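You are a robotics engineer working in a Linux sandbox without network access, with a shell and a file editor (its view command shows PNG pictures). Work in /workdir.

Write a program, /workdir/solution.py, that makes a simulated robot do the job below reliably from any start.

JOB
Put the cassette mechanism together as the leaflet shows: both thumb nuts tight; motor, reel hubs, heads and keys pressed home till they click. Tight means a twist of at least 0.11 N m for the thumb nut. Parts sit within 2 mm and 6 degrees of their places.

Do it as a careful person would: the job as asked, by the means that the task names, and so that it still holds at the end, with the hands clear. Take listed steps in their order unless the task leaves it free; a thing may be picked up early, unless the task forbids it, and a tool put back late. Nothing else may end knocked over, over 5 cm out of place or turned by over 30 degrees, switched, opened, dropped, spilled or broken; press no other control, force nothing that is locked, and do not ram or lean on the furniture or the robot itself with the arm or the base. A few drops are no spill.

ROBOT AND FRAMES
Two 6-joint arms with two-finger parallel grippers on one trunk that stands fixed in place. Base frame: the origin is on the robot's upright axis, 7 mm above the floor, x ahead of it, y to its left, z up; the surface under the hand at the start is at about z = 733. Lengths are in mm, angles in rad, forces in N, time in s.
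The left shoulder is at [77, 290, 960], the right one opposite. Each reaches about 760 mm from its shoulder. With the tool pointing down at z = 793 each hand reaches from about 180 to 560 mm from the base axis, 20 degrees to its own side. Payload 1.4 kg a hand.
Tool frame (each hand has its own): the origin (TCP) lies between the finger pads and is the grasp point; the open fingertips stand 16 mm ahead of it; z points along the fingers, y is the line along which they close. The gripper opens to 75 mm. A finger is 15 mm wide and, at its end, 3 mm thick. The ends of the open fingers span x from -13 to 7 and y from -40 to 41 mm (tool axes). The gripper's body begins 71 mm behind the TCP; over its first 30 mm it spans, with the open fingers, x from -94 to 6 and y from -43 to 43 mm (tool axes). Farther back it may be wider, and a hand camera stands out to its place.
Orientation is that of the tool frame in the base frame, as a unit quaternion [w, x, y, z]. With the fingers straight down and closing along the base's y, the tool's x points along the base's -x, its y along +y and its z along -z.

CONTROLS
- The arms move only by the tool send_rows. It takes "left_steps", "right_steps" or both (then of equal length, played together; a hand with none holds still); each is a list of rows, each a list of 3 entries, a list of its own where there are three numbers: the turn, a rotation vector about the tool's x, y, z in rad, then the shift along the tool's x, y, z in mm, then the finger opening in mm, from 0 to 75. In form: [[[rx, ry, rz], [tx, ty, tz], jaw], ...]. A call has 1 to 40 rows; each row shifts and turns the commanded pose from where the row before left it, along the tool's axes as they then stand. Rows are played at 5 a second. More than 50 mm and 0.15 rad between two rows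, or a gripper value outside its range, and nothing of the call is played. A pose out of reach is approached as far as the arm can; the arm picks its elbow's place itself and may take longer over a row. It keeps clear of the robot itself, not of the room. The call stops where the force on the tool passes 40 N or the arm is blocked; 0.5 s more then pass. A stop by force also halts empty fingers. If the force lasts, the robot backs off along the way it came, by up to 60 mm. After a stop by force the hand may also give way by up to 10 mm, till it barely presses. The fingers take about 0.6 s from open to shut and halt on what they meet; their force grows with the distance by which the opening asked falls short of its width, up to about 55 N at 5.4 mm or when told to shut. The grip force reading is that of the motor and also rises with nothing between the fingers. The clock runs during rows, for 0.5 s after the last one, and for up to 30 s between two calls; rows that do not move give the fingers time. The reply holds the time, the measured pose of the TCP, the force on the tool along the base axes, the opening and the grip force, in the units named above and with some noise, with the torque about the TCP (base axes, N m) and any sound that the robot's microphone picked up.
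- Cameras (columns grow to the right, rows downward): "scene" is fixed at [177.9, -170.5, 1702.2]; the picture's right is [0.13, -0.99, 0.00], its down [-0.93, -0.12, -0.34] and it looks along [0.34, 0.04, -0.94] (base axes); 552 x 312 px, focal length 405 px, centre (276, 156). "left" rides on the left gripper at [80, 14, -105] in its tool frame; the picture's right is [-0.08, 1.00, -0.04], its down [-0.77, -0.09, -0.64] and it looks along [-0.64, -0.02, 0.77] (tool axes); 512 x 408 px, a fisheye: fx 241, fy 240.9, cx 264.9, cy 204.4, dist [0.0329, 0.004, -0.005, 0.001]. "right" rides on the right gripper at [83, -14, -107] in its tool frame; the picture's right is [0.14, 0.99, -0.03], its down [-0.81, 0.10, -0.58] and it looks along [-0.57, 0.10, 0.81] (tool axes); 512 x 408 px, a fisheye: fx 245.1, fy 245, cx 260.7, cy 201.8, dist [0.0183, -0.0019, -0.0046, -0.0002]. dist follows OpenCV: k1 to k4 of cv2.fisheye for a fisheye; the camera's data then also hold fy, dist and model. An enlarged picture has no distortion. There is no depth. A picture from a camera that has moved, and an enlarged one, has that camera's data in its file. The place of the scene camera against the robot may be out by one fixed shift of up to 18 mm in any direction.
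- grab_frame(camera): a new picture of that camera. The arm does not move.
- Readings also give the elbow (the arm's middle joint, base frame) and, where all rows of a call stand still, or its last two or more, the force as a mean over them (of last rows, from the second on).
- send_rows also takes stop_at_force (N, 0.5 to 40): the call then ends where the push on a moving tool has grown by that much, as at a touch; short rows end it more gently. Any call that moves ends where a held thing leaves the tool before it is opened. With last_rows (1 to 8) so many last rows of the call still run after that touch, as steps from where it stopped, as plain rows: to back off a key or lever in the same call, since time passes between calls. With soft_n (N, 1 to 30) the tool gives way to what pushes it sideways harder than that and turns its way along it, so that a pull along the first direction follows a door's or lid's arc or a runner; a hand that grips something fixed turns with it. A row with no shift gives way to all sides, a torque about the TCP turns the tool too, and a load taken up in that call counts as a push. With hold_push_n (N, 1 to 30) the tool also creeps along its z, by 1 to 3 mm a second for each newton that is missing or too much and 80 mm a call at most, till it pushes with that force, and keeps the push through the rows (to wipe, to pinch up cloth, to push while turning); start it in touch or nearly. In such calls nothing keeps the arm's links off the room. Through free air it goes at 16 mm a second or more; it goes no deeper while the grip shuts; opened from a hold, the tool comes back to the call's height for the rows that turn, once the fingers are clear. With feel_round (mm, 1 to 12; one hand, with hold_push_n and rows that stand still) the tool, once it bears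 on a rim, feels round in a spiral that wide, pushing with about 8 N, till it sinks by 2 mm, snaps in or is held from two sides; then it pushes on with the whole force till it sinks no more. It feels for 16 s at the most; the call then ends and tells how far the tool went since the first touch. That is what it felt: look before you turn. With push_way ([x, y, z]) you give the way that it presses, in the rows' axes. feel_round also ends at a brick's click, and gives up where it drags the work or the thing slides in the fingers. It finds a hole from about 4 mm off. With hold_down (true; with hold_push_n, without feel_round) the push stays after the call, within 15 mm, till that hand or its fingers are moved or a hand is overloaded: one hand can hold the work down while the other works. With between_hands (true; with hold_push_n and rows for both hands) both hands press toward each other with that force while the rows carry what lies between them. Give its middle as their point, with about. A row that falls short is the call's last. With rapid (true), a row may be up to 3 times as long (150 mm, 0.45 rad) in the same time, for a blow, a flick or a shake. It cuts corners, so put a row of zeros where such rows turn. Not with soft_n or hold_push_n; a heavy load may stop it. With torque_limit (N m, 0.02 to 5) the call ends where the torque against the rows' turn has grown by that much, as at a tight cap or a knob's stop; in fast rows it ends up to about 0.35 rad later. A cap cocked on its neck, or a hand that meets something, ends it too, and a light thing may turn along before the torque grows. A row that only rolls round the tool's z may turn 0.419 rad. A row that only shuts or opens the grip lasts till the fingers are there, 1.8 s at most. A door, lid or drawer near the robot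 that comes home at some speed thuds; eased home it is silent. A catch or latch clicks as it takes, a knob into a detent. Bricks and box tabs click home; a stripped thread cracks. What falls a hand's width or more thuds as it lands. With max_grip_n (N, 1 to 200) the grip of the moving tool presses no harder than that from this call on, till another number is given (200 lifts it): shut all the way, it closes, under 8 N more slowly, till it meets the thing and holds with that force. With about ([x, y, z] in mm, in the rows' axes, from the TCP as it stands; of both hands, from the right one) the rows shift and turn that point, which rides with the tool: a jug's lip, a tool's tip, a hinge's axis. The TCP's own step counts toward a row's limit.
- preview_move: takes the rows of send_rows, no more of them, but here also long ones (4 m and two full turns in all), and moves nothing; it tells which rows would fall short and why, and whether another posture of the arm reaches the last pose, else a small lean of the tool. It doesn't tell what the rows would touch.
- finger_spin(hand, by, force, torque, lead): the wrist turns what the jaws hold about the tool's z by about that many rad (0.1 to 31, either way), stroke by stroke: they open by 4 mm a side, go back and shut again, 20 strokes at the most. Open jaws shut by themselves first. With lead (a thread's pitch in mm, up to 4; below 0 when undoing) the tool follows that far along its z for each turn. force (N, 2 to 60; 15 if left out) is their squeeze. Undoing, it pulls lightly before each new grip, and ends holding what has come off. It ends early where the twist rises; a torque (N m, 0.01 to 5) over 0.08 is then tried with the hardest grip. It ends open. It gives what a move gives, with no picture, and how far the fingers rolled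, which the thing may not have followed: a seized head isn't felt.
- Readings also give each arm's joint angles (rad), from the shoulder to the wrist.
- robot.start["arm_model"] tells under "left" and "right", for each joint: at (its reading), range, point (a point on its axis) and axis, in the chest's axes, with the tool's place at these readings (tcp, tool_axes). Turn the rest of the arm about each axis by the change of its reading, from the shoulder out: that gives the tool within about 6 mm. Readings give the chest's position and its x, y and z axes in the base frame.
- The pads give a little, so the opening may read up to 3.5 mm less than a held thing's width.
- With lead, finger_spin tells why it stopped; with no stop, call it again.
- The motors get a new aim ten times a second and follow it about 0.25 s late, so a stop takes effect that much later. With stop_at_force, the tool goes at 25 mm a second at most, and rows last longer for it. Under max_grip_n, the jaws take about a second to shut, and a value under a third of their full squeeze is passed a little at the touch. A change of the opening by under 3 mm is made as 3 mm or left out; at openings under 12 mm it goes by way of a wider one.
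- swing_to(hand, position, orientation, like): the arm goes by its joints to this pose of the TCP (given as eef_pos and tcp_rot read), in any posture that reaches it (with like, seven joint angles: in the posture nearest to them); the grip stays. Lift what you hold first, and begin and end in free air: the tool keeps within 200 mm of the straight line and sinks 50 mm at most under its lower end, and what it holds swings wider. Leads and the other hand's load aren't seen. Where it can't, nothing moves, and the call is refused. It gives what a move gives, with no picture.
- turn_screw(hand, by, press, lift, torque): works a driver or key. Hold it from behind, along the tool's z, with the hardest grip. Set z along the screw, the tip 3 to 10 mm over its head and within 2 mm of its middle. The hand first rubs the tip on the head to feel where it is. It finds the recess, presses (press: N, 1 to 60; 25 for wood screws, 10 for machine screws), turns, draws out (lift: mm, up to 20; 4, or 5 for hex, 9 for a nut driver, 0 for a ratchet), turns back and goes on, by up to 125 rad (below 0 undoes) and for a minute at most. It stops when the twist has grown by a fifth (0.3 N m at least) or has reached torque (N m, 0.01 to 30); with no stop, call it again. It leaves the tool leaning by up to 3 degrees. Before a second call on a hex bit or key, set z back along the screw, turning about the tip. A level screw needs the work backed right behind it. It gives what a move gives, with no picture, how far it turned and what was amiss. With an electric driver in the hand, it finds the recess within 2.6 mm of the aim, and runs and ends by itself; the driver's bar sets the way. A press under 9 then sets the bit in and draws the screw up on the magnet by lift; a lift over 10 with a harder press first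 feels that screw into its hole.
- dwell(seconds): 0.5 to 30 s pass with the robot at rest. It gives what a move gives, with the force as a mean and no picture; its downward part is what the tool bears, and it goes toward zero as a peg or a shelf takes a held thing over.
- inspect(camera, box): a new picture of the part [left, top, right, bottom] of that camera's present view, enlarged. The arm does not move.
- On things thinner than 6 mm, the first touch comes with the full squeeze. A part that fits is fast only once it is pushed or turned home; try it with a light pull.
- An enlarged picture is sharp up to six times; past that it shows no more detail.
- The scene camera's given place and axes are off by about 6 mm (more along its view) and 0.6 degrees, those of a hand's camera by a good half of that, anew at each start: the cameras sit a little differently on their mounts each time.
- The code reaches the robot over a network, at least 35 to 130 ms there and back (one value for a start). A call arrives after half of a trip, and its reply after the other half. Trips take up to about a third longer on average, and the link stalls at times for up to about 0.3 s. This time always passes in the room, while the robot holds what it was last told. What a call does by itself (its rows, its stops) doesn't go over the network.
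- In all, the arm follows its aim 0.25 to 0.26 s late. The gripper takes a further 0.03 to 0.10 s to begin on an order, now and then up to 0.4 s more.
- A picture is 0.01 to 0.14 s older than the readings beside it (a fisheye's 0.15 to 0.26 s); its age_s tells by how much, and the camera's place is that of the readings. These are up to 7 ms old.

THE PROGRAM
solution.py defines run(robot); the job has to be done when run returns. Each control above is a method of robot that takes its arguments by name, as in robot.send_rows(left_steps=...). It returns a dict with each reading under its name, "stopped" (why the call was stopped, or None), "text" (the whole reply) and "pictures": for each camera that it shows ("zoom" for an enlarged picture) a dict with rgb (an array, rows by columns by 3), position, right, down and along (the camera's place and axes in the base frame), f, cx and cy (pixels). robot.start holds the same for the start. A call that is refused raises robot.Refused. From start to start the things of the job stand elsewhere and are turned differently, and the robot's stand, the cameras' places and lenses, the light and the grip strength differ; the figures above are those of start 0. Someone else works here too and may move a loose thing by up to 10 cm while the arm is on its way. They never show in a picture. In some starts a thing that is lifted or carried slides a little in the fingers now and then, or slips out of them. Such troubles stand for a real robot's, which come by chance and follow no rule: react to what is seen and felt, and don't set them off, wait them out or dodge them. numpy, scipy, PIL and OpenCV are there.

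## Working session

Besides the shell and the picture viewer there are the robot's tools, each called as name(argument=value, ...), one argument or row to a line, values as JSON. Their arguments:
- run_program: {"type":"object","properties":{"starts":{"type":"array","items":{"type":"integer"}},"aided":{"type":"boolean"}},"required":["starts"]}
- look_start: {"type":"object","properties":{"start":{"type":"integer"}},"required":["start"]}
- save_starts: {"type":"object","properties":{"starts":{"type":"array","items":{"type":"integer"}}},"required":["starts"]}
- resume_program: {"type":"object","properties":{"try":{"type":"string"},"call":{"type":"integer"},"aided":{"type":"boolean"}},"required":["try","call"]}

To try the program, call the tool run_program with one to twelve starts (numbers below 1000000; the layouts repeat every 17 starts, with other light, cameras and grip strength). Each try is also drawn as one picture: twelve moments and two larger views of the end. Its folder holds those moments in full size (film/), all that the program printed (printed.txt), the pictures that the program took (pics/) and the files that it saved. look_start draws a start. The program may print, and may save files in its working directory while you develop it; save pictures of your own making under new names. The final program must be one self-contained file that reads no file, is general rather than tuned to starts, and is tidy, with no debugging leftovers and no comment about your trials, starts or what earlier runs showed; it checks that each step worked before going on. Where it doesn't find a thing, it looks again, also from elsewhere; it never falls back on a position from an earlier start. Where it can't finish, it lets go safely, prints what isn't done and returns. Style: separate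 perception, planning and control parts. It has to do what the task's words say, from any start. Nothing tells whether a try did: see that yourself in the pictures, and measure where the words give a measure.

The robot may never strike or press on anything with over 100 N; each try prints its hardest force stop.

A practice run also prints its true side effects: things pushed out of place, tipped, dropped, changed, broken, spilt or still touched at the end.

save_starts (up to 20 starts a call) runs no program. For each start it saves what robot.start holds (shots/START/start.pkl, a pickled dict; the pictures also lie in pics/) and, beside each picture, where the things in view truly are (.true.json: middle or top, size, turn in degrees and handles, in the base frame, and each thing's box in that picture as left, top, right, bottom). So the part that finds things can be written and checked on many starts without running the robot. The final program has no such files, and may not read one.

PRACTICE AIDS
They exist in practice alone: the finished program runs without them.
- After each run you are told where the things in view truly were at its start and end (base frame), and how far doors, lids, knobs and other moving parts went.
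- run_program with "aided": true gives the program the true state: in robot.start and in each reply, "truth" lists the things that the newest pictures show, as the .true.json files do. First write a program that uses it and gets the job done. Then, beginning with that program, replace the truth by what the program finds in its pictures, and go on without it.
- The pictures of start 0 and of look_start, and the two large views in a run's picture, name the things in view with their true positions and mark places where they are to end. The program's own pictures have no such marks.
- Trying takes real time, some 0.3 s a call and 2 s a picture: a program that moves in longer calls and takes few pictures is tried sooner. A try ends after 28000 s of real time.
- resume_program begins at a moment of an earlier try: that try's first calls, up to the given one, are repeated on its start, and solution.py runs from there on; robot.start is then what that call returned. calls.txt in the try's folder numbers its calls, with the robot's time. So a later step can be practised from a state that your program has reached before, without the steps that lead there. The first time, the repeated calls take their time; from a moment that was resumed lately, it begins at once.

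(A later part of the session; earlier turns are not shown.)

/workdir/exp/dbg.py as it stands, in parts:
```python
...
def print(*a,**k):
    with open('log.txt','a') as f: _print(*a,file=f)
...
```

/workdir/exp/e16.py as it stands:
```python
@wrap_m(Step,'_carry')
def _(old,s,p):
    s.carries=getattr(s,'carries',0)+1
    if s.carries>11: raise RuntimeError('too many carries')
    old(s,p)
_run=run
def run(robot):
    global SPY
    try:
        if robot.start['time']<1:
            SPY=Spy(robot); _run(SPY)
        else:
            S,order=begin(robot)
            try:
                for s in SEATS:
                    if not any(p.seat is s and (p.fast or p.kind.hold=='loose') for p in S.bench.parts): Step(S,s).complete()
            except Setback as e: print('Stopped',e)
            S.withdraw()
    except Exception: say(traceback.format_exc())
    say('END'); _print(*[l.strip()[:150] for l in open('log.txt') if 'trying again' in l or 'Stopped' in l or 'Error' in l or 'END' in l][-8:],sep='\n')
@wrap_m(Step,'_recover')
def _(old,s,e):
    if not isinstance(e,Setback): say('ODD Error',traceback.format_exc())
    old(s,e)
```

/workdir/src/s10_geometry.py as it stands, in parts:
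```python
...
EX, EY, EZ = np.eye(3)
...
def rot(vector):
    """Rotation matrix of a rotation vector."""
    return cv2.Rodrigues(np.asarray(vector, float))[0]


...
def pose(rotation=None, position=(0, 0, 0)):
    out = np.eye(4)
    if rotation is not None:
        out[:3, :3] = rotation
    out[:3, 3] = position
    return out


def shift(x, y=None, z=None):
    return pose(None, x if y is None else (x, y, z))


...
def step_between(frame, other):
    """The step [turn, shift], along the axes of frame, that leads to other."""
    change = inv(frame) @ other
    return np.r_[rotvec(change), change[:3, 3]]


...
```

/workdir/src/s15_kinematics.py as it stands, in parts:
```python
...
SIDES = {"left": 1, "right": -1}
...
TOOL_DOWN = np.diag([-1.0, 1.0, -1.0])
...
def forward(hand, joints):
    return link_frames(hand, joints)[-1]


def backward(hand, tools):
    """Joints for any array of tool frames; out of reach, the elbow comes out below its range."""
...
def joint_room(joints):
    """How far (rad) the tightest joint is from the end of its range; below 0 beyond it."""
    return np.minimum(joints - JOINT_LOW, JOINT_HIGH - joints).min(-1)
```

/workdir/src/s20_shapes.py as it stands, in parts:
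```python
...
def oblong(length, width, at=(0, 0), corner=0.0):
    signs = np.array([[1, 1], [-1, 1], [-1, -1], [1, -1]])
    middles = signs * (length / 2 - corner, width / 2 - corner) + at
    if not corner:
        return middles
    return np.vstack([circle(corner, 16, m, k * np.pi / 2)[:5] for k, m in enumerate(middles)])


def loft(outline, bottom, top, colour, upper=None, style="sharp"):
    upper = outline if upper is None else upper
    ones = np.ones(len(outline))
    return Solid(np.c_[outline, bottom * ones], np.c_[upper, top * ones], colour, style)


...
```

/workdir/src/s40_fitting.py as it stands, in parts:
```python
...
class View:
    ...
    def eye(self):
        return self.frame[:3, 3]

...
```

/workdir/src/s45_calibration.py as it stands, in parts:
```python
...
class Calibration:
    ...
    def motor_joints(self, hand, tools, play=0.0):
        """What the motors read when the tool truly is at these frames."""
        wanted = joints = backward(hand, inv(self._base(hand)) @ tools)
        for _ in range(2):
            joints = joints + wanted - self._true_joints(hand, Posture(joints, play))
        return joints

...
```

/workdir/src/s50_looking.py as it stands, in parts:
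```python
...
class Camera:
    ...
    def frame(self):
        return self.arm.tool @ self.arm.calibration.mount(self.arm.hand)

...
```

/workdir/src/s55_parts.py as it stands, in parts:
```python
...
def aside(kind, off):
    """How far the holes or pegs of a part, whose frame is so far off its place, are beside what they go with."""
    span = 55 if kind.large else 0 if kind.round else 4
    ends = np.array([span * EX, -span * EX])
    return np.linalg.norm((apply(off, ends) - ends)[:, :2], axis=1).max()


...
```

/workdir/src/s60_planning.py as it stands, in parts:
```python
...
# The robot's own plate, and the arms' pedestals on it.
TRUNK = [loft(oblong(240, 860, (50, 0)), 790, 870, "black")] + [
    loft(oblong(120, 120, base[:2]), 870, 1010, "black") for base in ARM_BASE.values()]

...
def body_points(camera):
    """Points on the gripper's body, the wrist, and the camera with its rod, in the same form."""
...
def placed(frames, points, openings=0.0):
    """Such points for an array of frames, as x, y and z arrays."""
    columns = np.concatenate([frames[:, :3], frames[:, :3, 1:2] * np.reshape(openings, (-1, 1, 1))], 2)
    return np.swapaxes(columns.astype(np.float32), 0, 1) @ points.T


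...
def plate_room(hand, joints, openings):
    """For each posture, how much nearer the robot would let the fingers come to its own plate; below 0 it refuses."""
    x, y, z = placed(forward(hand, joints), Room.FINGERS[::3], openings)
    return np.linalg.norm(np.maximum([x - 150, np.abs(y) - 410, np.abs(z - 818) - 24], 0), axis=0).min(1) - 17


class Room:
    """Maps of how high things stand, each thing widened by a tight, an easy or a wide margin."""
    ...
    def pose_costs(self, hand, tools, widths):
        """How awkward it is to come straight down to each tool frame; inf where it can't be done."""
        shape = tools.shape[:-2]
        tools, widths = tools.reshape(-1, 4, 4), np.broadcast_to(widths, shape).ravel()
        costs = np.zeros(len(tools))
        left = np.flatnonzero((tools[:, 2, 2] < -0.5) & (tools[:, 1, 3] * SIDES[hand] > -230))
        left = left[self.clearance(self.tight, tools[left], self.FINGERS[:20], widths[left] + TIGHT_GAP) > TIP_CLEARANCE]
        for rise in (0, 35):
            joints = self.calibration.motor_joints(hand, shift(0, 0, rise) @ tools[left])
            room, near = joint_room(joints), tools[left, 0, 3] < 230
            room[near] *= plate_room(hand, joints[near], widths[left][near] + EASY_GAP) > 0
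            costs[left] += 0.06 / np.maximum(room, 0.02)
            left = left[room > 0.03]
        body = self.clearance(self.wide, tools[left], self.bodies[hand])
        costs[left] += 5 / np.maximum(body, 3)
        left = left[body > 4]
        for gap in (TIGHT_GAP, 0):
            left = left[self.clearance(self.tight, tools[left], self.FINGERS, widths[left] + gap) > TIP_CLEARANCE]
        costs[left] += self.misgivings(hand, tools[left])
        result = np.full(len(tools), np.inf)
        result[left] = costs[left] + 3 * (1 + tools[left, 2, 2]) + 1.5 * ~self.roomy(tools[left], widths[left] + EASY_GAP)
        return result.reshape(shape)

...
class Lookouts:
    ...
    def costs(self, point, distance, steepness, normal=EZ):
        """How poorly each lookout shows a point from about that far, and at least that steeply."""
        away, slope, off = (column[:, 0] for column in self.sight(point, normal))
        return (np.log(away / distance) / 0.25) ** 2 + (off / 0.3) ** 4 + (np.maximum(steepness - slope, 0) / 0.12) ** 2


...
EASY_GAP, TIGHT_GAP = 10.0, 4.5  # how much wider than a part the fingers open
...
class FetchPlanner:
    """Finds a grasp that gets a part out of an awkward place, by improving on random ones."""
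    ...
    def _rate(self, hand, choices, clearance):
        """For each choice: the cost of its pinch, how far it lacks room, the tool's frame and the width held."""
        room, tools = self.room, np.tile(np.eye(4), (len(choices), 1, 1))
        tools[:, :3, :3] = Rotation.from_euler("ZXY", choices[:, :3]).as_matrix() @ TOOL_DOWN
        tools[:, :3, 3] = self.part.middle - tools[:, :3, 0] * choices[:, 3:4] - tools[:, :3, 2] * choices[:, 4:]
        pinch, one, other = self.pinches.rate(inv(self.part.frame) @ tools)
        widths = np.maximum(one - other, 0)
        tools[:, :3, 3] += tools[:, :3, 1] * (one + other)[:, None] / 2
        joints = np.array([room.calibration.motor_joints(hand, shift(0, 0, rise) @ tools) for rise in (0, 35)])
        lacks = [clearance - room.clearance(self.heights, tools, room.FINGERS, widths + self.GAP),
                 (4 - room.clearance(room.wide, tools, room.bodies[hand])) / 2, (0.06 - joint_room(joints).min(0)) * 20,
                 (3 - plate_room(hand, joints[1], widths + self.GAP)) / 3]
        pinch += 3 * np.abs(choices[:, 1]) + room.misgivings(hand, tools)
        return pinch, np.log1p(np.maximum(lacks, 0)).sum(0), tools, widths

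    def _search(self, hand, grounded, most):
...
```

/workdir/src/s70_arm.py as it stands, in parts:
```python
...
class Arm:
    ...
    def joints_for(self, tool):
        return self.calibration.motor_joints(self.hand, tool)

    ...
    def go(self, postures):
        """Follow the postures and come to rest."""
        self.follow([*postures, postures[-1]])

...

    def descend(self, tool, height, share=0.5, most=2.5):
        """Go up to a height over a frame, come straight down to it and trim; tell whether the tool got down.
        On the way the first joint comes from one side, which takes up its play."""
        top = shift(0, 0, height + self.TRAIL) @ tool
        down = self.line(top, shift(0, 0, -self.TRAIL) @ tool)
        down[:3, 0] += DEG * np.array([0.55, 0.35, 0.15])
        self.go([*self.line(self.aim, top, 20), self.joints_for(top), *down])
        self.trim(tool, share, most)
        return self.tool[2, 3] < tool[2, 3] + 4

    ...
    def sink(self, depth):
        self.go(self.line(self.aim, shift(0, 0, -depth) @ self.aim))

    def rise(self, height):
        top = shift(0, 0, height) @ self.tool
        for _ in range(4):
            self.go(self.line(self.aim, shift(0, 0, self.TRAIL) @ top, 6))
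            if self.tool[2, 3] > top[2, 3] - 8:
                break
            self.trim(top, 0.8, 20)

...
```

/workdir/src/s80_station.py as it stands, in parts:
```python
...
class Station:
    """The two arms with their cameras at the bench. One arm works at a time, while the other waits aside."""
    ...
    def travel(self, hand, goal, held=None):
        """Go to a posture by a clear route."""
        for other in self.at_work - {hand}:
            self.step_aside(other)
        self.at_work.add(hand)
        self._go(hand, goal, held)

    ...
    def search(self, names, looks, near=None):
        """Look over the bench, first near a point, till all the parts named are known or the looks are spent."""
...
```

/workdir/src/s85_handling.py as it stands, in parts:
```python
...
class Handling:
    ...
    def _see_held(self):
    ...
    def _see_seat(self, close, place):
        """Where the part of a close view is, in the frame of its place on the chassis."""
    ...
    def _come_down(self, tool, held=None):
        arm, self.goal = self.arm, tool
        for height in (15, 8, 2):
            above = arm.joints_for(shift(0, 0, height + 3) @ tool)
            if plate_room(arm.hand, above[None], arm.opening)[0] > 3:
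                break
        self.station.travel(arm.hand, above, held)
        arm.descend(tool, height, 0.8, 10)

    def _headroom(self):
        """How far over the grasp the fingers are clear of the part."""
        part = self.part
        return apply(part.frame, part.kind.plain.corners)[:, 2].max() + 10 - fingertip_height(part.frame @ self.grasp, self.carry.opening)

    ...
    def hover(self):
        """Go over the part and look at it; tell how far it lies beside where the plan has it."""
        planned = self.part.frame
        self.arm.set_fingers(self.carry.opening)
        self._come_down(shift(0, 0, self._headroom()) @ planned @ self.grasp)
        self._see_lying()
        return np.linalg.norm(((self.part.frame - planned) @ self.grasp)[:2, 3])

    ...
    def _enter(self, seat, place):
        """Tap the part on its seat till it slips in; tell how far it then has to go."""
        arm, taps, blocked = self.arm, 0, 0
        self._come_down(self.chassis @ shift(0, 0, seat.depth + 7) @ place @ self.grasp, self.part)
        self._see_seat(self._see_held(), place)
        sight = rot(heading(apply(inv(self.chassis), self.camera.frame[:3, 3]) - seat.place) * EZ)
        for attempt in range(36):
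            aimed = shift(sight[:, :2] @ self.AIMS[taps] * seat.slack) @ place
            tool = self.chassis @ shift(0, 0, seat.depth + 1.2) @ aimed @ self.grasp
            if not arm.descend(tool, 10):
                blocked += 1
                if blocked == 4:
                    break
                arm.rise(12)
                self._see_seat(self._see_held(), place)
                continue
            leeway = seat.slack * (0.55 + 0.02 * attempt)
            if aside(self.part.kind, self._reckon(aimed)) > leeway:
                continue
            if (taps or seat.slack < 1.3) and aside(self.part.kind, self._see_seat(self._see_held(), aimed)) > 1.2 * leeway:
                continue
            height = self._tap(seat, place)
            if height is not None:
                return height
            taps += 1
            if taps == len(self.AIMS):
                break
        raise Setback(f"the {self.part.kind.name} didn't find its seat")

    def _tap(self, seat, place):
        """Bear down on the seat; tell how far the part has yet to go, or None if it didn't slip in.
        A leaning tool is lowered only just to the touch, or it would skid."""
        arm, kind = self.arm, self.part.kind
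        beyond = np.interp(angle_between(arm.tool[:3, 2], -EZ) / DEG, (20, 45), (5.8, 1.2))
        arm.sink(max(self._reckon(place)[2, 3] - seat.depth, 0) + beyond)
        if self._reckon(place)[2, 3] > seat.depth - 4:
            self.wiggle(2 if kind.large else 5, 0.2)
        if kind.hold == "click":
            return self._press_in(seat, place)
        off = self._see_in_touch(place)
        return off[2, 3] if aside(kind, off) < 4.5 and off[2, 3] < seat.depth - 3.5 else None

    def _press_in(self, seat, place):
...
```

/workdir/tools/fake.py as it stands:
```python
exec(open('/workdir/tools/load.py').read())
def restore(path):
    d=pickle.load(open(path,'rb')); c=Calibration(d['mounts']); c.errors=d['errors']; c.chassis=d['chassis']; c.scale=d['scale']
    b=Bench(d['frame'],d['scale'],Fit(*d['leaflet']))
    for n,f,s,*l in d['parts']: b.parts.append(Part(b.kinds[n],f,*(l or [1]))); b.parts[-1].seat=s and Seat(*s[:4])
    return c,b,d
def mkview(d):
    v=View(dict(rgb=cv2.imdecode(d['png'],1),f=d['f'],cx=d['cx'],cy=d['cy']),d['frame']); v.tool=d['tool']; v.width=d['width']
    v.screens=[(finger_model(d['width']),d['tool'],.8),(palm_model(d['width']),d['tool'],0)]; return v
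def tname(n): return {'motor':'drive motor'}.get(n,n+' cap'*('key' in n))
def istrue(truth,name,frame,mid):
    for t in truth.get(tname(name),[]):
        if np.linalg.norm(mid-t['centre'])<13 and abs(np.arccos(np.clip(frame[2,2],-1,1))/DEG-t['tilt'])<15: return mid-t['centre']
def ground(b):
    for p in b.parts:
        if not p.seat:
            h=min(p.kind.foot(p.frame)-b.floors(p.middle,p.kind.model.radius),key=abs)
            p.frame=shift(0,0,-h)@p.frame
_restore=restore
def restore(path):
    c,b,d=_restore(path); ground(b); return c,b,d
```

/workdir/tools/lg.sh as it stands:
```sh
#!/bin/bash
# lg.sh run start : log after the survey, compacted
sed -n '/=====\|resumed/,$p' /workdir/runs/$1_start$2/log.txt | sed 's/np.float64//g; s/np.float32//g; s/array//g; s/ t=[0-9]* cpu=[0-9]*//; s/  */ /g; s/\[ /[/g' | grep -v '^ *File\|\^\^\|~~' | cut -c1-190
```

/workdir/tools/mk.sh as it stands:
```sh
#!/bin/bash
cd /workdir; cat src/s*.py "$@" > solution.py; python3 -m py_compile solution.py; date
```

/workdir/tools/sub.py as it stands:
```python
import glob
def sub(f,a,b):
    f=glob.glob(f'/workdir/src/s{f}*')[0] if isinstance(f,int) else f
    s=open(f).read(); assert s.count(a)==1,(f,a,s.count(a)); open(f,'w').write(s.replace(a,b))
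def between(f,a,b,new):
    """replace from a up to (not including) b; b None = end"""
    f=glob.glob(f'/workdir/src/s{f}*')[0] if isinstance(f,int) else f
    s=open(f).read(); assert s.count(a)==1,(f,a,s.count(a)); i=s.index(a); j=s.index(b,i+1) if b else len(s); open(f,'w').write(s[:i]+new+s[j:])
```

```bash
cd /workdir && python3 - <<'EOF'
exec(open('tools/sub.py').read())
sub(85,'''        arm, self.goal = self.arm, tool
        for height in (15, 8, 2):
            above = arm.joints_for(shift(0, 0, height + 3) @ tool)
            if plate_room(arm.hand, above[None], arm.opening)[0] > 3:
                break
        self.station.travel(arm.hand, above, held)
        arm.descend(tool, height, 0.8, 10)
''','''        arm, self.goal = self.arm, tool
        self.station.travel(arm.hand, arm.joints_for(arm.above(tool, 18)), held)
        arm.descend(tool, 15, 0.8, 10)
''')
sub(85,'''self._come_down(shift(0, 0, self._headroom()) @ planned @ self.grasp)''','''self._come_down(self.arm.above(planned @ self.grasp, self._headroom()))''')
sub(70,'''    def descend(self''','''    def above(self, tool, height):
        """The frame at a height over another, and as far out from under the robot's plate as it has to be."""
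        tops = np.array([shift(out, 0, height) @ tool for out in range(0, 60, 2)])
        return tops[np.argmax(plate_room(self.hand, self.joints_for(tops), self.width) > 3)]

    def descend(self''')
sub(70,'''        top = shift(0, 0, height + self.TRAIL) @ tool
''','''        top = self.above(tool, height + self.TRAIL)
''')
sub(70,'''        top = shift(0, 0, height) @ self.tool
''','''        top = self.above(self.tool, height)
''')
sub(60,'''        for rise in (0, 35):
            joints = self.calibration.motor_joints(hand, shift(0, 0, rise) @ tools[left])
            room, near = joint_room(joints), tools[left, 0, 3] < 230
            room[near] *= plate_room(hand, joints[near], widths[left][near] + EASY_GAP) > 0
            costs[left] += 0.06 / np.maximum(room, 0.02)
            left = left[room > 0.03]
''','''        for rise in (0, 35):
            joints = self.calibration.motor_joints(hand, shift(0, 0, rise) @ tools[left])
            room, near = joint_room(joints), tools[left, 0, 3] < 230
            room[near] *= plate_room(hand, joints[near], widths[left][near] + EASY_GAP) > (-10 if rise else 5)
            costs[left] += 0.06 / np.maximum(room, 0.02)
            left = left[room > 0.03]
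''')
sub(60,'''                 (3 - plate_room(hand, joints[1], widths + self.GAP)) / 3]
''','''                 (5 - plate_room(hand, joints[0], widths + self.GAP)) / 3]
''')
sub(60,'''[loft(oblong(240, 860, (50, 0)), 790, 870, "black")] + [
    loft(oblong(120, 120, base[:2]), 870, 1010''','''[loft(oblong(228, 860, (50, 0)), 790, 860, "black")] + [
    loft(oblong(120, 120, base[:2]), 860, 1010''')
EOF
tools/mk.sh; cat > /tmp/c.py <<'EOF'
exec(open('/workdir/tools/fake.py').read())
np.set_printoptions(precision=1,suppress=True,linewidth=170)
import multiprocessing as mp
def job(f):
    c,b,d=restore(f); p=[p for p in b.parts if 'roller' in p.kind.name][0]; room=Room(b,c,p); F=FetchPlanner(room,p); out=[f,str(p.middle)]
    for h in SIDES:
        for g in (False,True):
            r=F._search(h,g,20)
            if r:
                T=p.frame@r.grasp; out.append(f"   {h} {g} w{r.width:.1f} c{r.cost:.1f} {Rotation.from_matrix(T[:3,:3]@TOOL_DOWN).as_euler('ZXY',True).round()} plate {plate_room(h,c.motor_joints(h,np.array([shift(0,0,u)@T for u in (0,15,25,35,50)])),r.opening)}")
    return '\n'.join(out)
with mp.Pool(2) as P: print(*P.map(job,['runs/044_start156/st/0171_plan.pkl','runs/044_start156/st/0207_plan.pkl','runs/044_start173/st/0088_plan.pkl','runs/042_start156/st/0849_plan.pkl']),sep='\n')
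EOF
python3 /tmp/c.py
```

```text
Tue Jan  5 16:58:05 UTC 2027
runs/044_start156/st/0171_plan.pkl
[ 179.  -140.8  738.8]
   left True w8.1 c10.5 [-99. -25. -30.] plate [ 5.4  2.  -0.6 -2.4 -2.7]
   right True w13.7 c5.5 [51. 10. 35.] plate [ 5.  -0.2 -4.2 -6.1 -6.3]
runs/044_start156/st/0207_plan.pkl
[ 168.5 -165.5  738.8]
   left False w7.0 c11.0 [-104.  -39.  -33.] plate [  5.   -1.7  -7.2 -10.6 -11.5]
   left True w6.4 c12.0 [-99. -38. -32.] plate [  5.1  -1.9  -6.7 -10.4 -11.4]
   right False w8.8 c9.3 [82. 35.  6.] plate [  5.7   0.5  -3.6  -8.  -10.3]
   right True w13.0 c7.4 [-27. -13.  29.] plate [  4.7  -1.7  -6.4 -10.8 -12.9]
runs/044_start173/st/0088_plan.pkl
[ 177.9 -143.4  736.7]
   left False w8.2 c9.1 [-101.  -24.  -42.] plate [ 5.2  1.6 -1.2 -3.1 -3.7]
   left True w11.5 c7.5 [-20. -15.  22.] plate [ 5.7  1.1 -2.6 -6.2 -6.9]
   right False w15.6 c2.1 [-38.  -4.  35.] plate [  5.1   0.9  -3.2  -7.2 -10.6]
   right True w15.5 c3.2 [-41.  -0.  33.] plate [ 4.9  1.9 -0.9 -4.4 -7.8]
runs/042_start156/st/0849_plan.pkl
[ 178.2 -141.6  737.9]
   left False w13.0 c0.8 [-4. -3. 30.] plate [12.3  5.3  0.5 -4.  -7.4]
   left True w13.0 c2.2 [-4. -3. 30.] plate [14.   7.1  2.4 -2.2 -5.1]
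   right False w13.0 c0.8 [-4. -3. 32.] plate [17.6  9.7  4.2 -1.1 -4.3]
   right True w13.0 c2.2 [-4. -2. 32.] plate [19.7 11.9  6.3  0.8 -2. ]
```

```bash
cd /workdir; tools/mk.sh exp/dbg.py exp/e16.py
```

```text
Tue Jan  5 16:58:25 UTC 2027
```

run_program(
  starts=[173,156,171,162,164,167],
  aided=true,
)

```text
start 173: the program ran to its end; ended at 1202 s after 671 calls; force stops 0; side effects: cd nut1 is still touched; picture: runs/045_start173/film.png
truly, at the start (base frame, mm): flywheel middle [426.0, 77.0, 745.0], turned -76.0 degrees; idler gear middle [326.0, 203.0, 741.0], turned 140.0 degrees; cam gear middle [438.0, 200.0, 737.0], turned -157.0 degrees; reel gear middle [408.0, 22.0, 745.0], turned -90.0 degrees; reel gear middle [528.0, 110.0, 745.0], turned -93.0 degrees; deck plate middle [311.0, 86.0, 753.0], turned 73.0 degrees; pinch roller middle [178.0, -142.0, 737.0], turned -94.0 degrees; drive motor middle [267.0, -122.0, 753.0], turned -158.0 degrees; thumb nut middle [356.0, -36.0, 745.0], turned -104.0 degrees; reel hub middle [234.0, -499.0, 738.0], turned 31.0 degrees; thumb nut middle [281.0, -513.0, 736.0], turned 161.0 degrees; play head middle [214.0, -190.0, 745.0], turned 167.0 degrees; erase head middle [197.0, -488.0, 735.0], turned -35.0 degrees; record key cap middle [207.0, -408.0, 746.0], turned 115.0 degrees; wind key cap middle [401.0, -306.0, 746.0], turned -49.0 degrees; play key cap middle [403.0, -374.0, 746.0], turned -145.0 degrees
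truly, at the end (base frame, mm): flywheel middle [374.0, -169.0, 755.0], turned -33.0 degrees; idler gear middle [400.0, -146.0, 756.0], turned -77.0 degrees; cam gear middle [409.0, -61.0, 758.0], turned -165.0 degrees; reel gear middle [416.0, -124.0, 757.0], turned 68.0 degrees; reel gear middle [427.0, -86.0, 758.0], turned -111.0 degrees; deck plate middle [417.0, -102.0, 769.0], turned -106.0 degrees; pinch roller middle [178.0, -142.0, 737.0], turned -94.0 degrees; drive motor middle [416.0, -193.0, 763.0], turned 84.0 degrees; thumb nut middle [442.0, -58.0, 778.0], turned -158.0 degrees; reel hub middle [234.0, -499.0, 738.0], turned 31.0 degrees; thumb nut middle [412.0, -97.0, 783.0], turned 69.0 degrees; play head middle [214.0, -190.0, 745.0], turned 167.0 degrees; erase head middle [197.0, -488.0, 735.0], turned -35.0 degrees; record key cap middle [207.0, -408.0, 746.0], turned 115.0 degrees; wind key cap middle [401.0, -306.0, 746.0], turned -49.0 degrees; play key cap middle [403.0, -374.0, 746.0], turned -145.0 degrees
thumb nut: the chassis can't be made out; trying again
thumb nut: the chassis can't be made out; trying again
thumb nut: the chassis can't be made out; trying again
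thumb nut: the chassis can't be made out; trying again
thumb nut: the chassis can't be made out; trying again
if NF[0]>MAXFAIL or s.mishaps>=7 or s.searches>2: raise RuntimeError('too many setbacks')
RuntimeError: too many setbacks
#671 t=1201 cpu=185 END

start 156: the program ran to its end; ended at 2361 s after 1235 calls; force stops 0; side effects: none; picture: runs/045_start156/film.png
truly, at the start (base frame, mm): flywheel middle [426.0, 77.0, 745.0], turned -76.0 degrees; idler gear middle [326.0, 203.0, 741.0], turned 140.0 degrees; cam gear middle [438.0, 200.0, 737.0], turned -157.0 degrees; reel gear middle [408.0, 22.0, 745.0], turned -90.0 degrees; reel gear middle [528.0, 110.0, 745.0], turned -93.0 degrees; deck plate middle [311.0, 86.0, 753.0], turned 73.0 degrees; pinch roller middle [178.0, -142.0, 737.0], turned -94.0 degrees; drive motor middle [267.0, -122.0, 753.0], turned -158.0 degrees; thumb nut middle [356.0, -36.0, 745.0], turned -104.0 degrees; reel hub middle [234.0, -499.0, 738.0], turned 31.0 degrees; thumb nut middle [281.0, -513.0, 736.0], turned 161.0 degrees; play head middle [214.0, -190.0, 745.0], turned 167.0 degrees; erase head middle [197.0, -488.0, 735.0], turned -35.0 degrees; record key cap middle [207.0, -408.0, 746.0], turned 115.0 degrees; wind key cap middle [401.0, -306.0, 746.0], turned -49.0 degrees; play key cap middle [403.0, -374.0, 746.0], turned -145.0 degrees
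truly, at the end (base frame, mm): flywheel middle [347.0, -213.0, 753.0], turned -31.0 degrees; idler gear middle [372.0, -188.0, 753.0], turned -70.0 degrees; cam gear middle [377.0, -103.0, 753.0], turned -159.0 degrees; reel gear middle [387.0, -166.0, 753.0], turned -123.0 degrees; reel gear middle [396.0, -128.0, 753.0], turned 28.0 degrees; deck plate middle [388.0, -142.0, 764.0], turned -103.0 degrees; pinch roller middle [338.0, -163.0, 759.0], turned -98.0 degrees; drive motor middle [390.0, -234.0, 760.0], turned 100.0 degrees; thumb nut middle [396.0, -195.0, 767.0], turned 65.0 degrees; reel hub middle [396.0, -128.0, 769.0], turned 166.0 degrees; thumb nut middle [411.0, -98.0, 767.0], turned -69.0 degrees; reel hub middle [387.0, -166.0, 769.0], turned 38.0 degrees; play head middle [345.0, -136.0, 757.0], turned -104.0 degrees; erase head middle [351.0, -109.0, 757.0], turned -106.0 degrees; record key cap middle [324.0, -87.0, 756.0], turned -104.0 degrees; wind key cap middle [318.0, -112.0, 756.0], turned -103.0 degrees
reel hub: the reel hub isn't where it was; trying again
reel hub: the reel hub isn't where it was; trying again
reel hub: the reel hub isn't where it was; trying again
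erase head: the erase head didn't find its seat; trying again
#1235 t=2360 cpu=370 END

start 171: the program ran to its end; ended at 1799 s after 925 calls; force stops 0; side effects: none; picture: runs/045_start171/film.png
truly, at the start (base frame, mm): flywheel middle [563.0, 264.0, 751.0], turned 54.0 degrees; idler gear middle [305.0, -59.0, 760.0], turned 56.0 degrees; cam gear middle [432.0, 110.0, 760.0], turned -47.0 degrees; reel gear middle [464.0, 198.0, 760.0], turned -90.0 degrees; reel gear middle [341.0, 250.0, 760.0], turned -73.0 degrees; deck plate middle [334.0, 138.0, 767.0], turned 91.0 degrees; pinch roller middle [420.0, -383.0, 759.0], turned 83.0 degrees; drive motor middle [240.0, -17.0, 759.0], turned 71.0 degrees; thumb nut middle [255.0, -310.0, 759.0], turned 0.0 degrees; reel hub middle [364.0, 29.0, 760.0], turned 28.0 degrees; thumb nut middle [292.0, -289.0, 759.0], turned 166.0 degrees; reel hub middle [544.0, -174.0, 752.0], turned -22.0 degrees; play head middle [321.0, 3.0, 759.0], turned -162.0 degrees; erase head middle [357.0, -269.0, 758.0], turned -109.0 degrees; record key cap middle [256.0, -427.0, 758.0], turned -63.0 degrees; play key cap middle [505.0, -468.0, 751.0], turned 113.0 degrees
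truly, at the end (base frame, mm): flywheel middle [411.0, -149.0, 767.0], turned 20.0 degrees; idler gear middle [432.0, -121.0, 767.0], turned 30.0 degrees; cam gear middle [422.0, -35.0, 767.0], turned -11.0 degrees; reel gear middle [446.0, -56.0, 767.0], turned -108.0 degrees; reel gear middle [444.0, -96.0, 767.0], turned 61.0 degrees; deck plate middle [441.0, -73.0, 779.0], turned -93.0 degrees; pinch roller middle [394.0, -101.0, 774.0], turned 100.0 degrees; drive motor middle [458.0, -163.0, 775.0], turned 52.0 degrees; thumb nut middle [456.0, -24.0, 782.0], turned 40.0 degrees; reel hub middle [446.0, -56.0, 783.0], turned -1.0 degrees; thumb nut middle [457.0, -124.0, 782.0], turned -145.0 degrees; reel hub middle [444.0, -96.0, 783.0], turned -14.0 degrees; play head middle [396.0, -73.0, 772.0], turned -95.0 degrees; erase head middle [398.0, -44.0, 771.0], turned -97.0 degrees; record key cap middle [367.0, -27.0, 770.0], turned 86.0 degrees; play key cap middle [365.0, -54.0, 770.0], turned -93.0 degrees
#925 t=1799 cpu=201 END

start 162: the program ran to its end; ended at 1732 s after 914 calls; force stops 0; side effects: none; picture: runs/045_start162/film.png
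truly, at the start (base frame, mm): flywheel middle [365.0, 261.0, 748.0], turned 91.0 degrees; idler gear middle [308.0, -5.0, 748.0], turned -72.0 degrees; cam gear middle [461.0, 278.0, 748.0], turned 144.0 degrees; reel gear middle [174.0, 424.0, 740.0], turned -119.0 degrees; reel gear middle [322.0, 338.0, 748.0], turned -39.0 degrees; deck plate middle [260.0, 298.0, 756.0], turned -83.0 degrees; pinch roller middle [569.0, -256.0, 739.0], turned -100.0 degrees; drive motor middle [184.0, 320.0, 747.0], turned -66.0 degrees; thumb nut middle [305.0, 28.0, 748.0], turned -112.0 degrees; reel hub middle [297.0, -192.0, 749.0], turned 139.0 degrees; thumb nut middle [424.0, 265.0, 748.0], turned -4.0 degrees; reel hub middle [326.0, -228.0, 749.0], turned -107.0 degrees; play head middle [288.0, -84.0, 748.0], turned -65.0 degrees; erase head middle [348.0, -282.0, 738.0], turned 146.0 degrees; record key cap middle [235.0, -67.0, 745.0], turned 19.0 degrees; play key cap middle [276.0, 172.0, 749.0], turned 87.0 degrees
truly, at the end (base frame, mm): flywheel middle [399.0, 34.0, 756.0], turned 128.0 degrees; idler gear middle [415.0, 66.0, 756.0], turned 2.0 degrees; cam gear middle [390.0, 149.0, 756.0], turned 149.0 degrees; reel gear middle [417.0, 132.0, 756.0], turned -142.0 degrees; deck plate middle [414.0, 115.0, 768.0], turned -83.0 degrees; pinch roller middle [374.0, 78.0, 762.0], turned 175.0 degrees; drive motor middle [448.0, 28.0, 763.0], turned 137.0 degrees; thumb nut middle [420.0, 166.0, 770.0], turned 87.0 degrees; reel hub middle [421.0, 92.0, 772.0], turned -39.0 degrees; thumb nut middle [440.0, 67.0, 770.0], turned 138.0 degrees; reel hub middle [417.0, 132.0, 772.0], turned -113.0 degrees; play head middle [370.0, 106.0, 761.0], turned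 -84.0 degrees; erase head middle [367.0, 134.0, 760.0], turned -84.0 degrees; record key cap middle [333.0, 146.0, 759.0], turned 96.0 degrees; play key cap middle [337.0, 120.0, 759.0], turned -84.0 degrees; wind key cap middle [340.0, 93.0, 759.0], turned -84.0 degrees
reel gear: the left arm was stopped: out of reach; trying again
reel gear: the left arm was stopped: out of reach; trying again
reel gear: the left arm was stopped: out of reach; trying again
#914 t=1732 cpu=220 END

start 164: the program ran to its end; ended at 1862 s after 996 calls; force stops 0; side effects: none; picture: runs/045_start164/film.png
truly, at the start (base frame, mm): flywheel middle [471.0, 287.0, 747.0], turned 137.0 degrees; idler gear middle [504.0, 389.0, 739.0], turned -155.0 degrees; cam gear middle [205.0, 10.0, 739.0], turned 32.0 degrees; reel gear middle [463.0, 152.0, 747.0], turned -58.0 degrees; reel gear middle [323.0, 396.0, 739.0], turned -178.0 degrees; deck plate middle [282.0, 244.0, 755.0], turned 76.0 degrees; pinch roller middle [516.0, -308.0, 738.0], turned -68.0 degrees; drive motor middle [268.0, 337.0, 755.0], turned -2.0 degrees; thumb nut middle [351.0, -82.0, 747.0], turned -73.0 degrees; reel hub middle [265.0, -340.0, 740.0], turned 120.0 degrees; thumb nut middle [215.0, -174.0, 738.0], turned -105.0 degrees; reel hub middle [519.0, -77.0, 740.0], turned 107.0 degrees; play head middle [514.0, -264.0, 747.0], turned -75.0 degrees; erase head middle [240.0, -102.0, 746.0], turned -84.0 degrees; record key cap middle [487.0, 84.0, 748.0], turned 34.0 degrees; wind key cap middle [253.0, -260.0, 748.0], turned -143.0 degrees
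truly, at the end (base frame, mm): flywheel middle [387.0, -25.0, 756.0], turned -66.0 degrees; idler gear middle [405.0, 6.0, 755.0], turned 173.0 degrees; cam gear middle [385.0, 89.0, 755.0], turned -60.0 degrees; reel gear middle [411.0, 71.0, 755.0], turned -120.0 degrees; reel gear middle [413.0, 32.0, 755.0], turned 45.0 degrees; deck plate middle [407.0, 54.0, 767.0], turned -87.0 degrees; pinch roller middle [365.0, 21.0, 761.0], turned -33.0 degrees; drive motor middle [435.0, -33.0, 762.0], turned 101.0 degrees; thumb nut middle [416.0, 104.0, 769.0], turned -99.0 degrees; reel hub middle [413.0, 31.0, 771.0], turned -70.0 degrees; thumb nut middle [429.0, 5.0, 769.0], turned 160.0 degrees; reel hub middle [411.0, 71.0, 771.0], turned 122.0 degrees; play head middle [363.0, 48.0, 760.0], turned -88.0 degrees; erase head middle [362.0, 77.0, 759.0], turned -88.0 degrees; record key cap middle [329.0, 90.0, 758.0], turned -87.0 degrees; wind key cap middle [331.0, 64.0, 758.0], turned -87.0 degrees
motor: the motor isn't where it was; trying again
#996 t=1862 cpu=252 END

start 167: the program ran to its end; ended at 1533 s after 821 calls; force stops 0; side effects: none; picture: runs/045_start167/film.png
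truly, at the start (base frame, mm): flywheel middle [537.0, 138.0, 752.0], turned -104.0 degrees; idler gear middle [442.0, -373.0, 752.0], turned 12.0 degrees; cam gear middle [323.0, 227.0, 752.0], turned 89.0 degrees; reel gear middle [529.0, 13.0, 752.0], turned 173.0 degrees; reel gear middle [577.0, 214.0, 752.0], turned 164.0 degrees; deck plate middle [366.0, 194.0, 760.0], turned 74.0 degrees; pinch roller middle [236.0, -225.0, 751.0], turned -22.0 degrees; drive motor middle [275.0, -62.0, 760.0], turned 104.0 degrees; thumb nut middle [466.0, 211.0, 751.0], turned 68.0 degrees; reel hub middle [496.0, -110.0, 753.0], turned -108.0 degrees; thumb nut middle [205.0, -227.0, 751.0], turned -132.0 degrees; reel hub middle [292.0, -287.0, 753.0], turned -50.0 degrees; play head middle [306.0, -254.0, 751.0], turned -26.0 degrees; erase head middle [270.0, 3.0, 750.0], turned -179.0 degrees; record key cap middle [328.0, -161.0, 752.0], turned 170.0 degrees; wind key cap middle [307.0, -365.0, 752.0], turned -173.0 degrees
truly, at the end (base frame, mm): flywheel middle [397.0, -117.0, 760.0], turned -115.0 degrees; idler gear middle [424.0, -91.0, 760.0], turned 18.0 degrees; cam gear middle [429.0, -1.0, 760.0], turned 159.0 degrees; reel gear middle [449.0, -27.0, 760.0], turned 156.0 degrees; reel gear middle [440.0, -68.0, 760.0], turned 141.0 degrees; deck plate middle [440.0, -43.0, 772.0], turned -103.0 degrees; pinch roller middle [388.0, -64.0, 766.0], turned -124.0 degrees; drive motor middle [443.0, -139.0, 768.0], turned -59.0 degrees; thumb nut middle [464.0, 4.0, 775.0], turned 142.0 degrees; reel hub middle [440.0, -68.0, 777.0], turned -102.0 degrees; thumb nut middle [448.0, -99.0, 775.0], turned -162.0 degrees; reel hub middle [449.0, -27.0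, 777.0], turned -119.0 degrees; play head middle [395.0, -36.0, 765.0], turned -103.0 degrees; erase head middle [401.0, -7.0, 765.0], turned -104.0 degrees; record key cap middle [372.0, 16.0, 763.0], turned -103.0 degrees; wind key cap middle [366.0, -11.0, 763.0], turned -103.0 degrees
#821 t=1533 cpu=197 END
```

```bash
cd /workdir; tools/lg.sh 045 173 | awk '/===== 7/,0' | cut -c1-150 | grep -v nearness | head -110; tools/lg.sh 045 162 | grep -B3 -A1 "out of reach, app" | cut -c1-230 | head -20
```

```text
#326 ===== 7 thumb nut
#326 PLAN thumb nut [356.49 -37.55 738.55] ('right', (18.0), (28.0), 'cost', (1.5), 'tilt', 8, None)
#327 fingers 28.0 -> 27.0 [1.1 0.7 2. ]
#330 lying 0.73 [-2.1 1. 0.7] [-0. 1. 0.]
#331 desc [0.3 -0.2 0.7] Fz 2.5
#332 lying 0.69 [0.2 -0.2 -0.3] [-0. -0. 0.]
#333 fingers 0 -> 16.6 [-0.4 0.4 -0.1]
#335 held 0.72 [0.2 -0.1 -0.5] [0. 0. -0.]
#339 seat 0.77 ch [-0.4 0.5 -0.1] OFF [-0.74 -1.69 14.32] [0.6 -0.6 0.2]
#340 desc [-0.1 -0.1 0. ] Fz -0.4
#341 sink [0.5 -0.4 -4.9] F [-1.7 -0.5 1.4]
#342 wiggle 5 [0.1 -1.2 -0.6] F [-1.6 0.8 3. ]
#343 held 0.73 [-0. -0. 0.1] [0. 0. -0.]
#344 seat 0.76 ch [1.6 -1.3 -1. ] OFF [-0.01 -0.1 5.23] [-0.3 -0.8 0. ]
#345 desc [1.8 -1.4 0.6] Fz -0.4
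#346 desc [-0.2 -1.4 -0.8] Fz 0.6
#347 desc [-0.2 -1. -1. ] Fz -0.4
#348 held 0.73 [-0.3 -0. 0. ] [-0. -2. -0.]
#349 seat 0.76 ch [1. -0.3 -0. ] OFF [0.67 -0.66 8.71] [2. -0.4 0.2]
#350 sink [0.8 1.5 -3. ] F [5.6 3.4 -0.1]
#351 wiggle 5 [-0.1 -0.9 -0.8] F [1.5 1. 3.3]
#352 held 0.73 [0.3 -0.1 -0. ] [1. 2. -0.]
#353 seat 0.75 ch [-0. -0. -0.4] OFF [-0.03 -0.21 5.35] [-0.2 -0.9 0.2]
#354 desc [-1.6 -1.5 0.3] Fz 0.1
#355 desc [-1. -0.5 -0.9] Fz -0.1
#356 held 0.75 [-0.1 -0. -0. ] [0. -1. -0.]
#357 seat 0.74 ch [-0.2 0.7 3.4] OFF [1.61 -0.21 5.45] [-0.4 -1. 0. ]
#358 desc [-1.3 -1.8 0.8] Fz 0.6
#359 desc [-1. -1.3 0.8] Fz 0.7
#360 desc [0.3 -0.5 -0.5] Fz -0.4
#361 held 0.75 [-0.1 0. 0.1] [-0. -1. -0.]
#362 seat 0.75 ch [1. 1.6 3.8] OFF [1.53 -0.33 5.41] [-0.4 -0.8 0.5]
#363 sink [0.9 0.2 -2.5] F [-2.2 0.6 1.2]
#364 held 0.75 [0.1 -0. -0.1] [0. 1. -0.]
#365 seat 0.76 ch [0.8 0.3 -2.5] OFF [0.02 -0.26 5.43] [-0.4 -0.9 0.8]
#366 desc [2.1 0.4 -0.8] Fz 0.8
#367 desc [1.5 0.3 1.4] Fz 0.5
#368 desc [1.5 1. 0.3] Fz 0.7
#369 desc [2.1 0.3 -0.5] Fz 0.9
#370 desc [1.6 0.8 1.5] Fz 0.8
#371 desc [1.6 0.6 0.8] Fz -0.1
#372 desc [0.9 0.8 -0.3] Fz 0.2
#373 held 0.77 [0.3 -0. 0.1] [0. -1. -0.]
#374 seat 0.76 ch [0.5 -0.4 3.8] OFF [-1.47 -0.19 5.45] [-0.3 -0.9 0.2]
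#375 sink [2. 1.4 -4.8] F [0.6 0.5 0.4]
#376 held 0.75 [0.4 0. -0.1] [-0. 2. 0.]
#377 seat 0.74 ch [1. 1.4 -4.6] OFF [-0.01 -0.12 5.23] [-0.4 -0.6 0.6]
#378 desc [0.7 -2.4 -1.5] Fz 2.1
#379 desc [-1. -0.9 -0.9] Fz 1.0
#380 held 0.75 [0.1 -0.1 0.2] [0. -1. -0.]
#381 seat 0.74 ch [0.2 1.5 3.5] OFF [3.04 -0.28 5.22] [-0.5 -1. 0.5]
#382 desc [-3.9 -2.4 -0.7] Fz 1.2
#383 desc [-2.7 -2.1 -0.1] Fz 0.9
#384 desc [-2.2 -1.6 -0.1] Fz 1.1
#385 desc [-1.8 -1.1 -0.1] Fz 0.6
#386 desc [-1.5 -0.7 -0.3] Fz -0.2
#387 held 0.74 [-0.2 0. 0.2] [0. -1. -0.]
#388 seat 0.75 ch [-0.4 1.8 4.1] OFF [3.04 -0.33 5.27] [-0.4 -0.8 -0. ]
#389 desc [0.8 0.3 -0.2] Fz 0.5
#390 held 0.75 [-0.2 0.1 0.2] [-0. -1. -0.]
#391 seat 0.72 ch [1.3 4. 4.1] OFF [2.92 -0.5 5.31] [-0.4 -0.8 0.7]
#392 desc [1. 0.6 -0. ] Fz -0.1
#393 held 0.75 [-0.1 -0. 0.1] [-0. -1. -0.]
#394 seat 0.71 ch [1.2 4.3 4.4] OFF [2.9 -0.51 5.18] [-0.6 -0.7 1. ]
#395 desc [0.9 0.3 0.8] Fz 0.9
#396 held 0.75 [-0.2 0. 0.1] [0. -2. -0.]
#397 seat 0.69 ch [1.3 4.2 6.3] OFF [3.04 -0.47 4.26] [-0.6 -0.2 0.6]
#398 desc [0.1 -0.4 -2.3] Fz 0.7
#399 held 0.74 [-0.2 -0. 0.3] [0. -1. -0.]
#400 seat 0.77 ch [1. 2.4 3.3] OFF [2.87 -0.45 4.07] [-0.6 -0.2 0.5]
#401 desc [-3. -0.6 -0.2] Fz 0.0
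#402 desc [0. 1.7 -0.3] Fz 0.8
#403 held 0.74 [-0.2 0.1 0. ] [-1. -1. -0.]
#404 seat 0.72 ch [-0.5 4.6 5.1] OFF [2.9 -0.39 4.06] [-0.6 -0.3 -0.4]
#405 desc [-1.7 -0.4 -0.7] Fz 0.0
#406 held 0.73 [-0.3 0.1 0.1] [-0. -2. -0.]
#407 seat 0.72 ch [-0.8 1.8 5.2] OFF [2.9 -0.42 4.06] [-0.5 -0.3 -0.5]
#408 desc [-1.6 0. -1. ] Fz -0.4
#409 held 0.72 [-0.4 0. 0.3] [-0. -2. -0.]
#410 seat 0.71 ch [-0.9 2.1 4.8] OFF [2.8 -0.39 3.86] [-0.6 -0.3 -0.6]
#411 desc [0. 1.6 -2.6] Fz -0.2
#412 held 0.72 [-0.1 0.1 0.1] [-0. -1. -0.]
#413 seat 0.72 ch [-0.1 3.5 3. ] OFF [2.76 -0.41 3.75] [-0.6 -0.3 -0.4]
#414 desc [-0.7 -0. -0.4] Fz -0.8
#415 held 0.75 [-0.3 0.1 0.2] [-1. -2. -0.]
#416 seat 0.72 ch [-0. 2.7 5.8] OFF [2.71 -0.42 3.6 ] [-0.6 -0.3 -0.4]
#417 desc [1.4 0.2 -0.7] Fz -1.0
#418 held 0.76 [-0.2 0. 0.1] [-0. -1. -0.]
#419 seat 0.73 ch [2. 3.6 5. ] OFF [2.7 -0.52 3.8 ] [-0.4 -0.3 -0.1]
#420 sink [2.1 1. -4. ] F [1.6 1.1 0.6]
#421 held 0.74 [0.3 0. -0. ] [-0. 2. -0.]
#422 seat 0.72 ch [1.7 -0.1 -3.9] OFF [-0.38 -0.22 3.53] [-0.6 -0.2 0.5]
#425 fingers 22.5 -> 22.6 [0.8 0.7 1.2]
#427 lying 0.17 [16.9 -7.2 -3.4] [3. -2. 0.]
#427 CHECK proud None fast False truth [[442.0, -58.0, 778.0], [281.0, -513.0, 736.0]]
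#436 lying 0.08 [-5.8 8. 0.1] [0. 0. 0.]
#438 lying 0.19 [-13.9 -7.1 -1.3] [-0. 0. 0.]
#440 lying 0.16 [6.5 4.6 0.5] [1. -0. -1.]
#443 lying 0.08 [10.5 -7.8 0.2] [-1. -0. 0.]
thumb nut: the thumb nut isn't in its seat; trying again
#443 PLAN thumb nut [280.66 -516.7 730.27] None
#443 FETCH ('right', (17.8), (0.5), False, ([-64., 0., -1.]))
#444 fingers 26.3 -> 25.9 [0.1 0.2 0. ]
#446 descFREE [5.3 4. -5.3] Fz 0.8
#447 lying 0.76 [0.3 1.4 -1.2] [1. 3. 0.]
#448 desc [0.9 1.1 -0.5] Fz 1.3
#449 lying 0.72 [-0.3 0.2 0.6] [-0. -0. -0.]
#450 desc [0.8 0.8 0.1] Fz 1.6
#451 lying 0.7 [0.1 0.2 0. ] [-0. -0. -0.]
#452 fingers 0 -> 16.6 [-0.4 -0.2 -0.1]
#140 ===== 1 reel gear
#140 PLAN reel gear [172.55 425.99 733. ] ('left', (10.4), (20.4), 'cost', (4.6), 'tilt', -22, None)
#141 fingers 20.4 -> 20.0 [1.3 -1.3 1.2]
 #142 REPLY None ["left hand out of reach, approached as far as the arm can: row 25 (row 25: the arm would meet the robot's body; short by 6.0 mm and 0.105 rad)"]
reel gear: the left arm was stopped: out of reach; trying again
#145 spot [173. 426. 739.] reel gear 0.73 up [0. 0.01 1. ] (([-2.25, 1.94, -0.85]), 0)
#145 PLAN reel gear [171.75 426.01 732.99] ('left', (10.4), (20.4), 'cost', (5.0), 'tilt', -37, None)
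#146 fingers 20.4 -> 20.2 [0.7 0.2 1.1]
 #147 REPLY None ["left hand out of reach, approached as far as the arm can: row 14 (row 14: the arm would meet the robot's body; short by 18.0 mm and 0.017 rad)"]
reel gear: the left arm was stopped: out of reach; trying again
 #148 REPLY None ["left hand out of reach, approached as far as the arm can: row 2 (row 2: the arm would meet the robot's body; short by 6.0 mm and 0.0 rad)"]
 #149 REPLY None ["left hand out of reach, approached as far as the arm can: row 1 (row 1: the arm would meet the robot's body; short by 5.0 mm and 0.0 rad)"]
 #150 REPLY None ["left hand out of reach, approached as far as the arm can: row 1 (row 1: the arm would meet the robot's body; short by 6.0 mm and 0.0 rad)"]
 #151 REPLY None ["left hand out of reach, approached as far as the arm can: row 1 (row 1: the arm would meet the robot's body; short by 5.0 mm and 0.0 rad)"]
 #153 REPLY None ["left hand out of reach, approached as far as the arm can: row 1 (row 1: the arm would meet the robot's body; short by 18.0 mm and 0.0 rad)"]
reel gear: the left arm was stopped: out of reach; trying again
```

```bash
cd /workdir && python3 - <<'EOF'
exec(open('tools/sub.py').read())
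sub(85,'''            if (taps or seat.slack < 1.3) and aside(self.part.kind, self._see_seat(self._see_held(), aimed)) > 1.2 * leeway:
                continue
''','''            if taps or seat.slack < 1.3:
                off = self._see_seat(self._see_held(), aimed)
                if taps and off[2, 3] < seat.depth - 2:  # it has caught in the seat after all, and lifts the chassis
                    arm.sink(seat.depth - off[2, 3] + 2)
                    return self._see_seat(self._see_held(), place)[2, 3]
                if aside(self.part.kind, off) > 1.2 * leeway:
                    continue
''')
sub(85,'''        return off[2, 3] if aside(kind, off) < 4.5 and off[2, 3] < seat.depth - 3.5 else None
''','''        height, beside = off[2, 3], aside(kind, off)
        return height if beside < 4.5 and height < seat.depth - np.interp(beside, (1, 2.5), (1.7, 3.5)) else None
''')
EOF
cat > /tmp/d.py <<'EOF'
import glob,re
import numpy as np
depth={'reel gear':27.3,'idler gear':13.6,'cam gear':13.6,'motor':7,'flywheel':13.6,'deck plate':11.15,'thumb nut':9.15,'reel hub':10.3,'erase head':6,'play head':6,'pinch roller':12.2}
free=[];touch=[]
for f in sorted(glob.glob('/workdir/runs/0[34]*/log.txt')):
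    if f.split('/')[3][:3]<'034': continue
    L=open(f).read().split('\n'); last=''; sc=None
    for i,l in enumerate(L):
        if ' order ' in l: sc=float(l.split()[-1])
        if '===== ' in l and 'say' not in l: k=l.split('===== ')[-1].split(' ',1)[1]
        for w in ('desc','wiggle','sink','fingers','push'):
            if w in l: last=w
        if 'OFF' in l and sc:
            o=np.array(re.search(r'OFF \[(.*?)\]',l)[1].split(),float); d=depth.get(k,7.7)*sc
            if last=='desc' and o[2]<d-.8: free.append((f.split('/')[3],l.split()[0],k,o[:2].round(1).tolist(),round(o[2]-d,1)))
            if last in('wiggle','sink') and k in depth and 'head' not in k and k not in('motor','reel hub') and o[2]-d>-4.2: touch.append((f.split('/')[3],l.split()[0],k,o[:2].round(1).tolist(),float(round(o[2]-d,1))))
print(*[x for x in free if x[0]!='045_start173'],sep='\n'); print(); print(*[x for x in touch if x[0]!='045_start173'],sep='\n')
EOF
python3 /tmp/d.py
cat > exp/e20.py <<'EOF'
import pickle,re
def run(robot):
    rng=np.random.default_rng(0); out=[]; S=Station(robot)
    for hand in SIDES: S.arms[hand].opening=25; S.arms[hand].go([S.OVERVIEW[hand],S.ASIDE[hand]])
    for hand in SIDES:
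        a=S.arms[hand]; sd=SIDES[hand]; a.go([backward(hand,pose(rot(sd*.7*EZ)@TOOL_DOWN,(300,sd*520,860)))])
        cur=forward(hand,a.command); n=400000
        ch=rng.uniform([-np.pi,-.7,-1.1,80,150,742],[np.pi,.7,1.1,250,520,800],(n,6)); ch[:,4]*=sd
        T=np.tile(np.eye(4),(n,1,1)); T[:,:3,:3]=Rotation.from_euler('ZXY',ch[:,:3]).as_matrix()@TOOL_DOWN; T[:,:3,3]=ch[:,3:]
        T=T[(joint_room(backward(hand,T))>.06)]
        mount=S.calibration.mount(hand)
        P=np.vstack([Room.FINGERS[::3],body_points(mount)])
        x,y,z=placed(T,P,25)
        d=np.linalg.norm(np.maximum([x-150,np.abs(y)-410,np.abs(z-818)-24],0),axis=0).min(1)
        T=T[(d>3)&(d<50)][:900]
        for k,t in enumerate(T):
            s=step_between(cur,t)
            out.append((hand,t,robot.preview_move(**{hand+'_steps':[[s[:3].tolist(),s[3:].tolist(),25.]]})['text'],mount))
    pickle.dump(out,open('prev.pkl','wb'))
EOF
tools/mk.sh exp/e20.py
```

```text
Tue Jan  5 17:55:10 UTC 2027Traceback (most recent call last):
  File "/tmp/d.py", line 10, in <module>
    if '===== ' in l and 'say' not in l: k=l.split('===== ')[-1].split(' ',1)[1]
                                           ~~~~~~~~~~~~~~~~~~~~~~~~~~~~~~~~~~^^^
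IndexError: list index out of range
```

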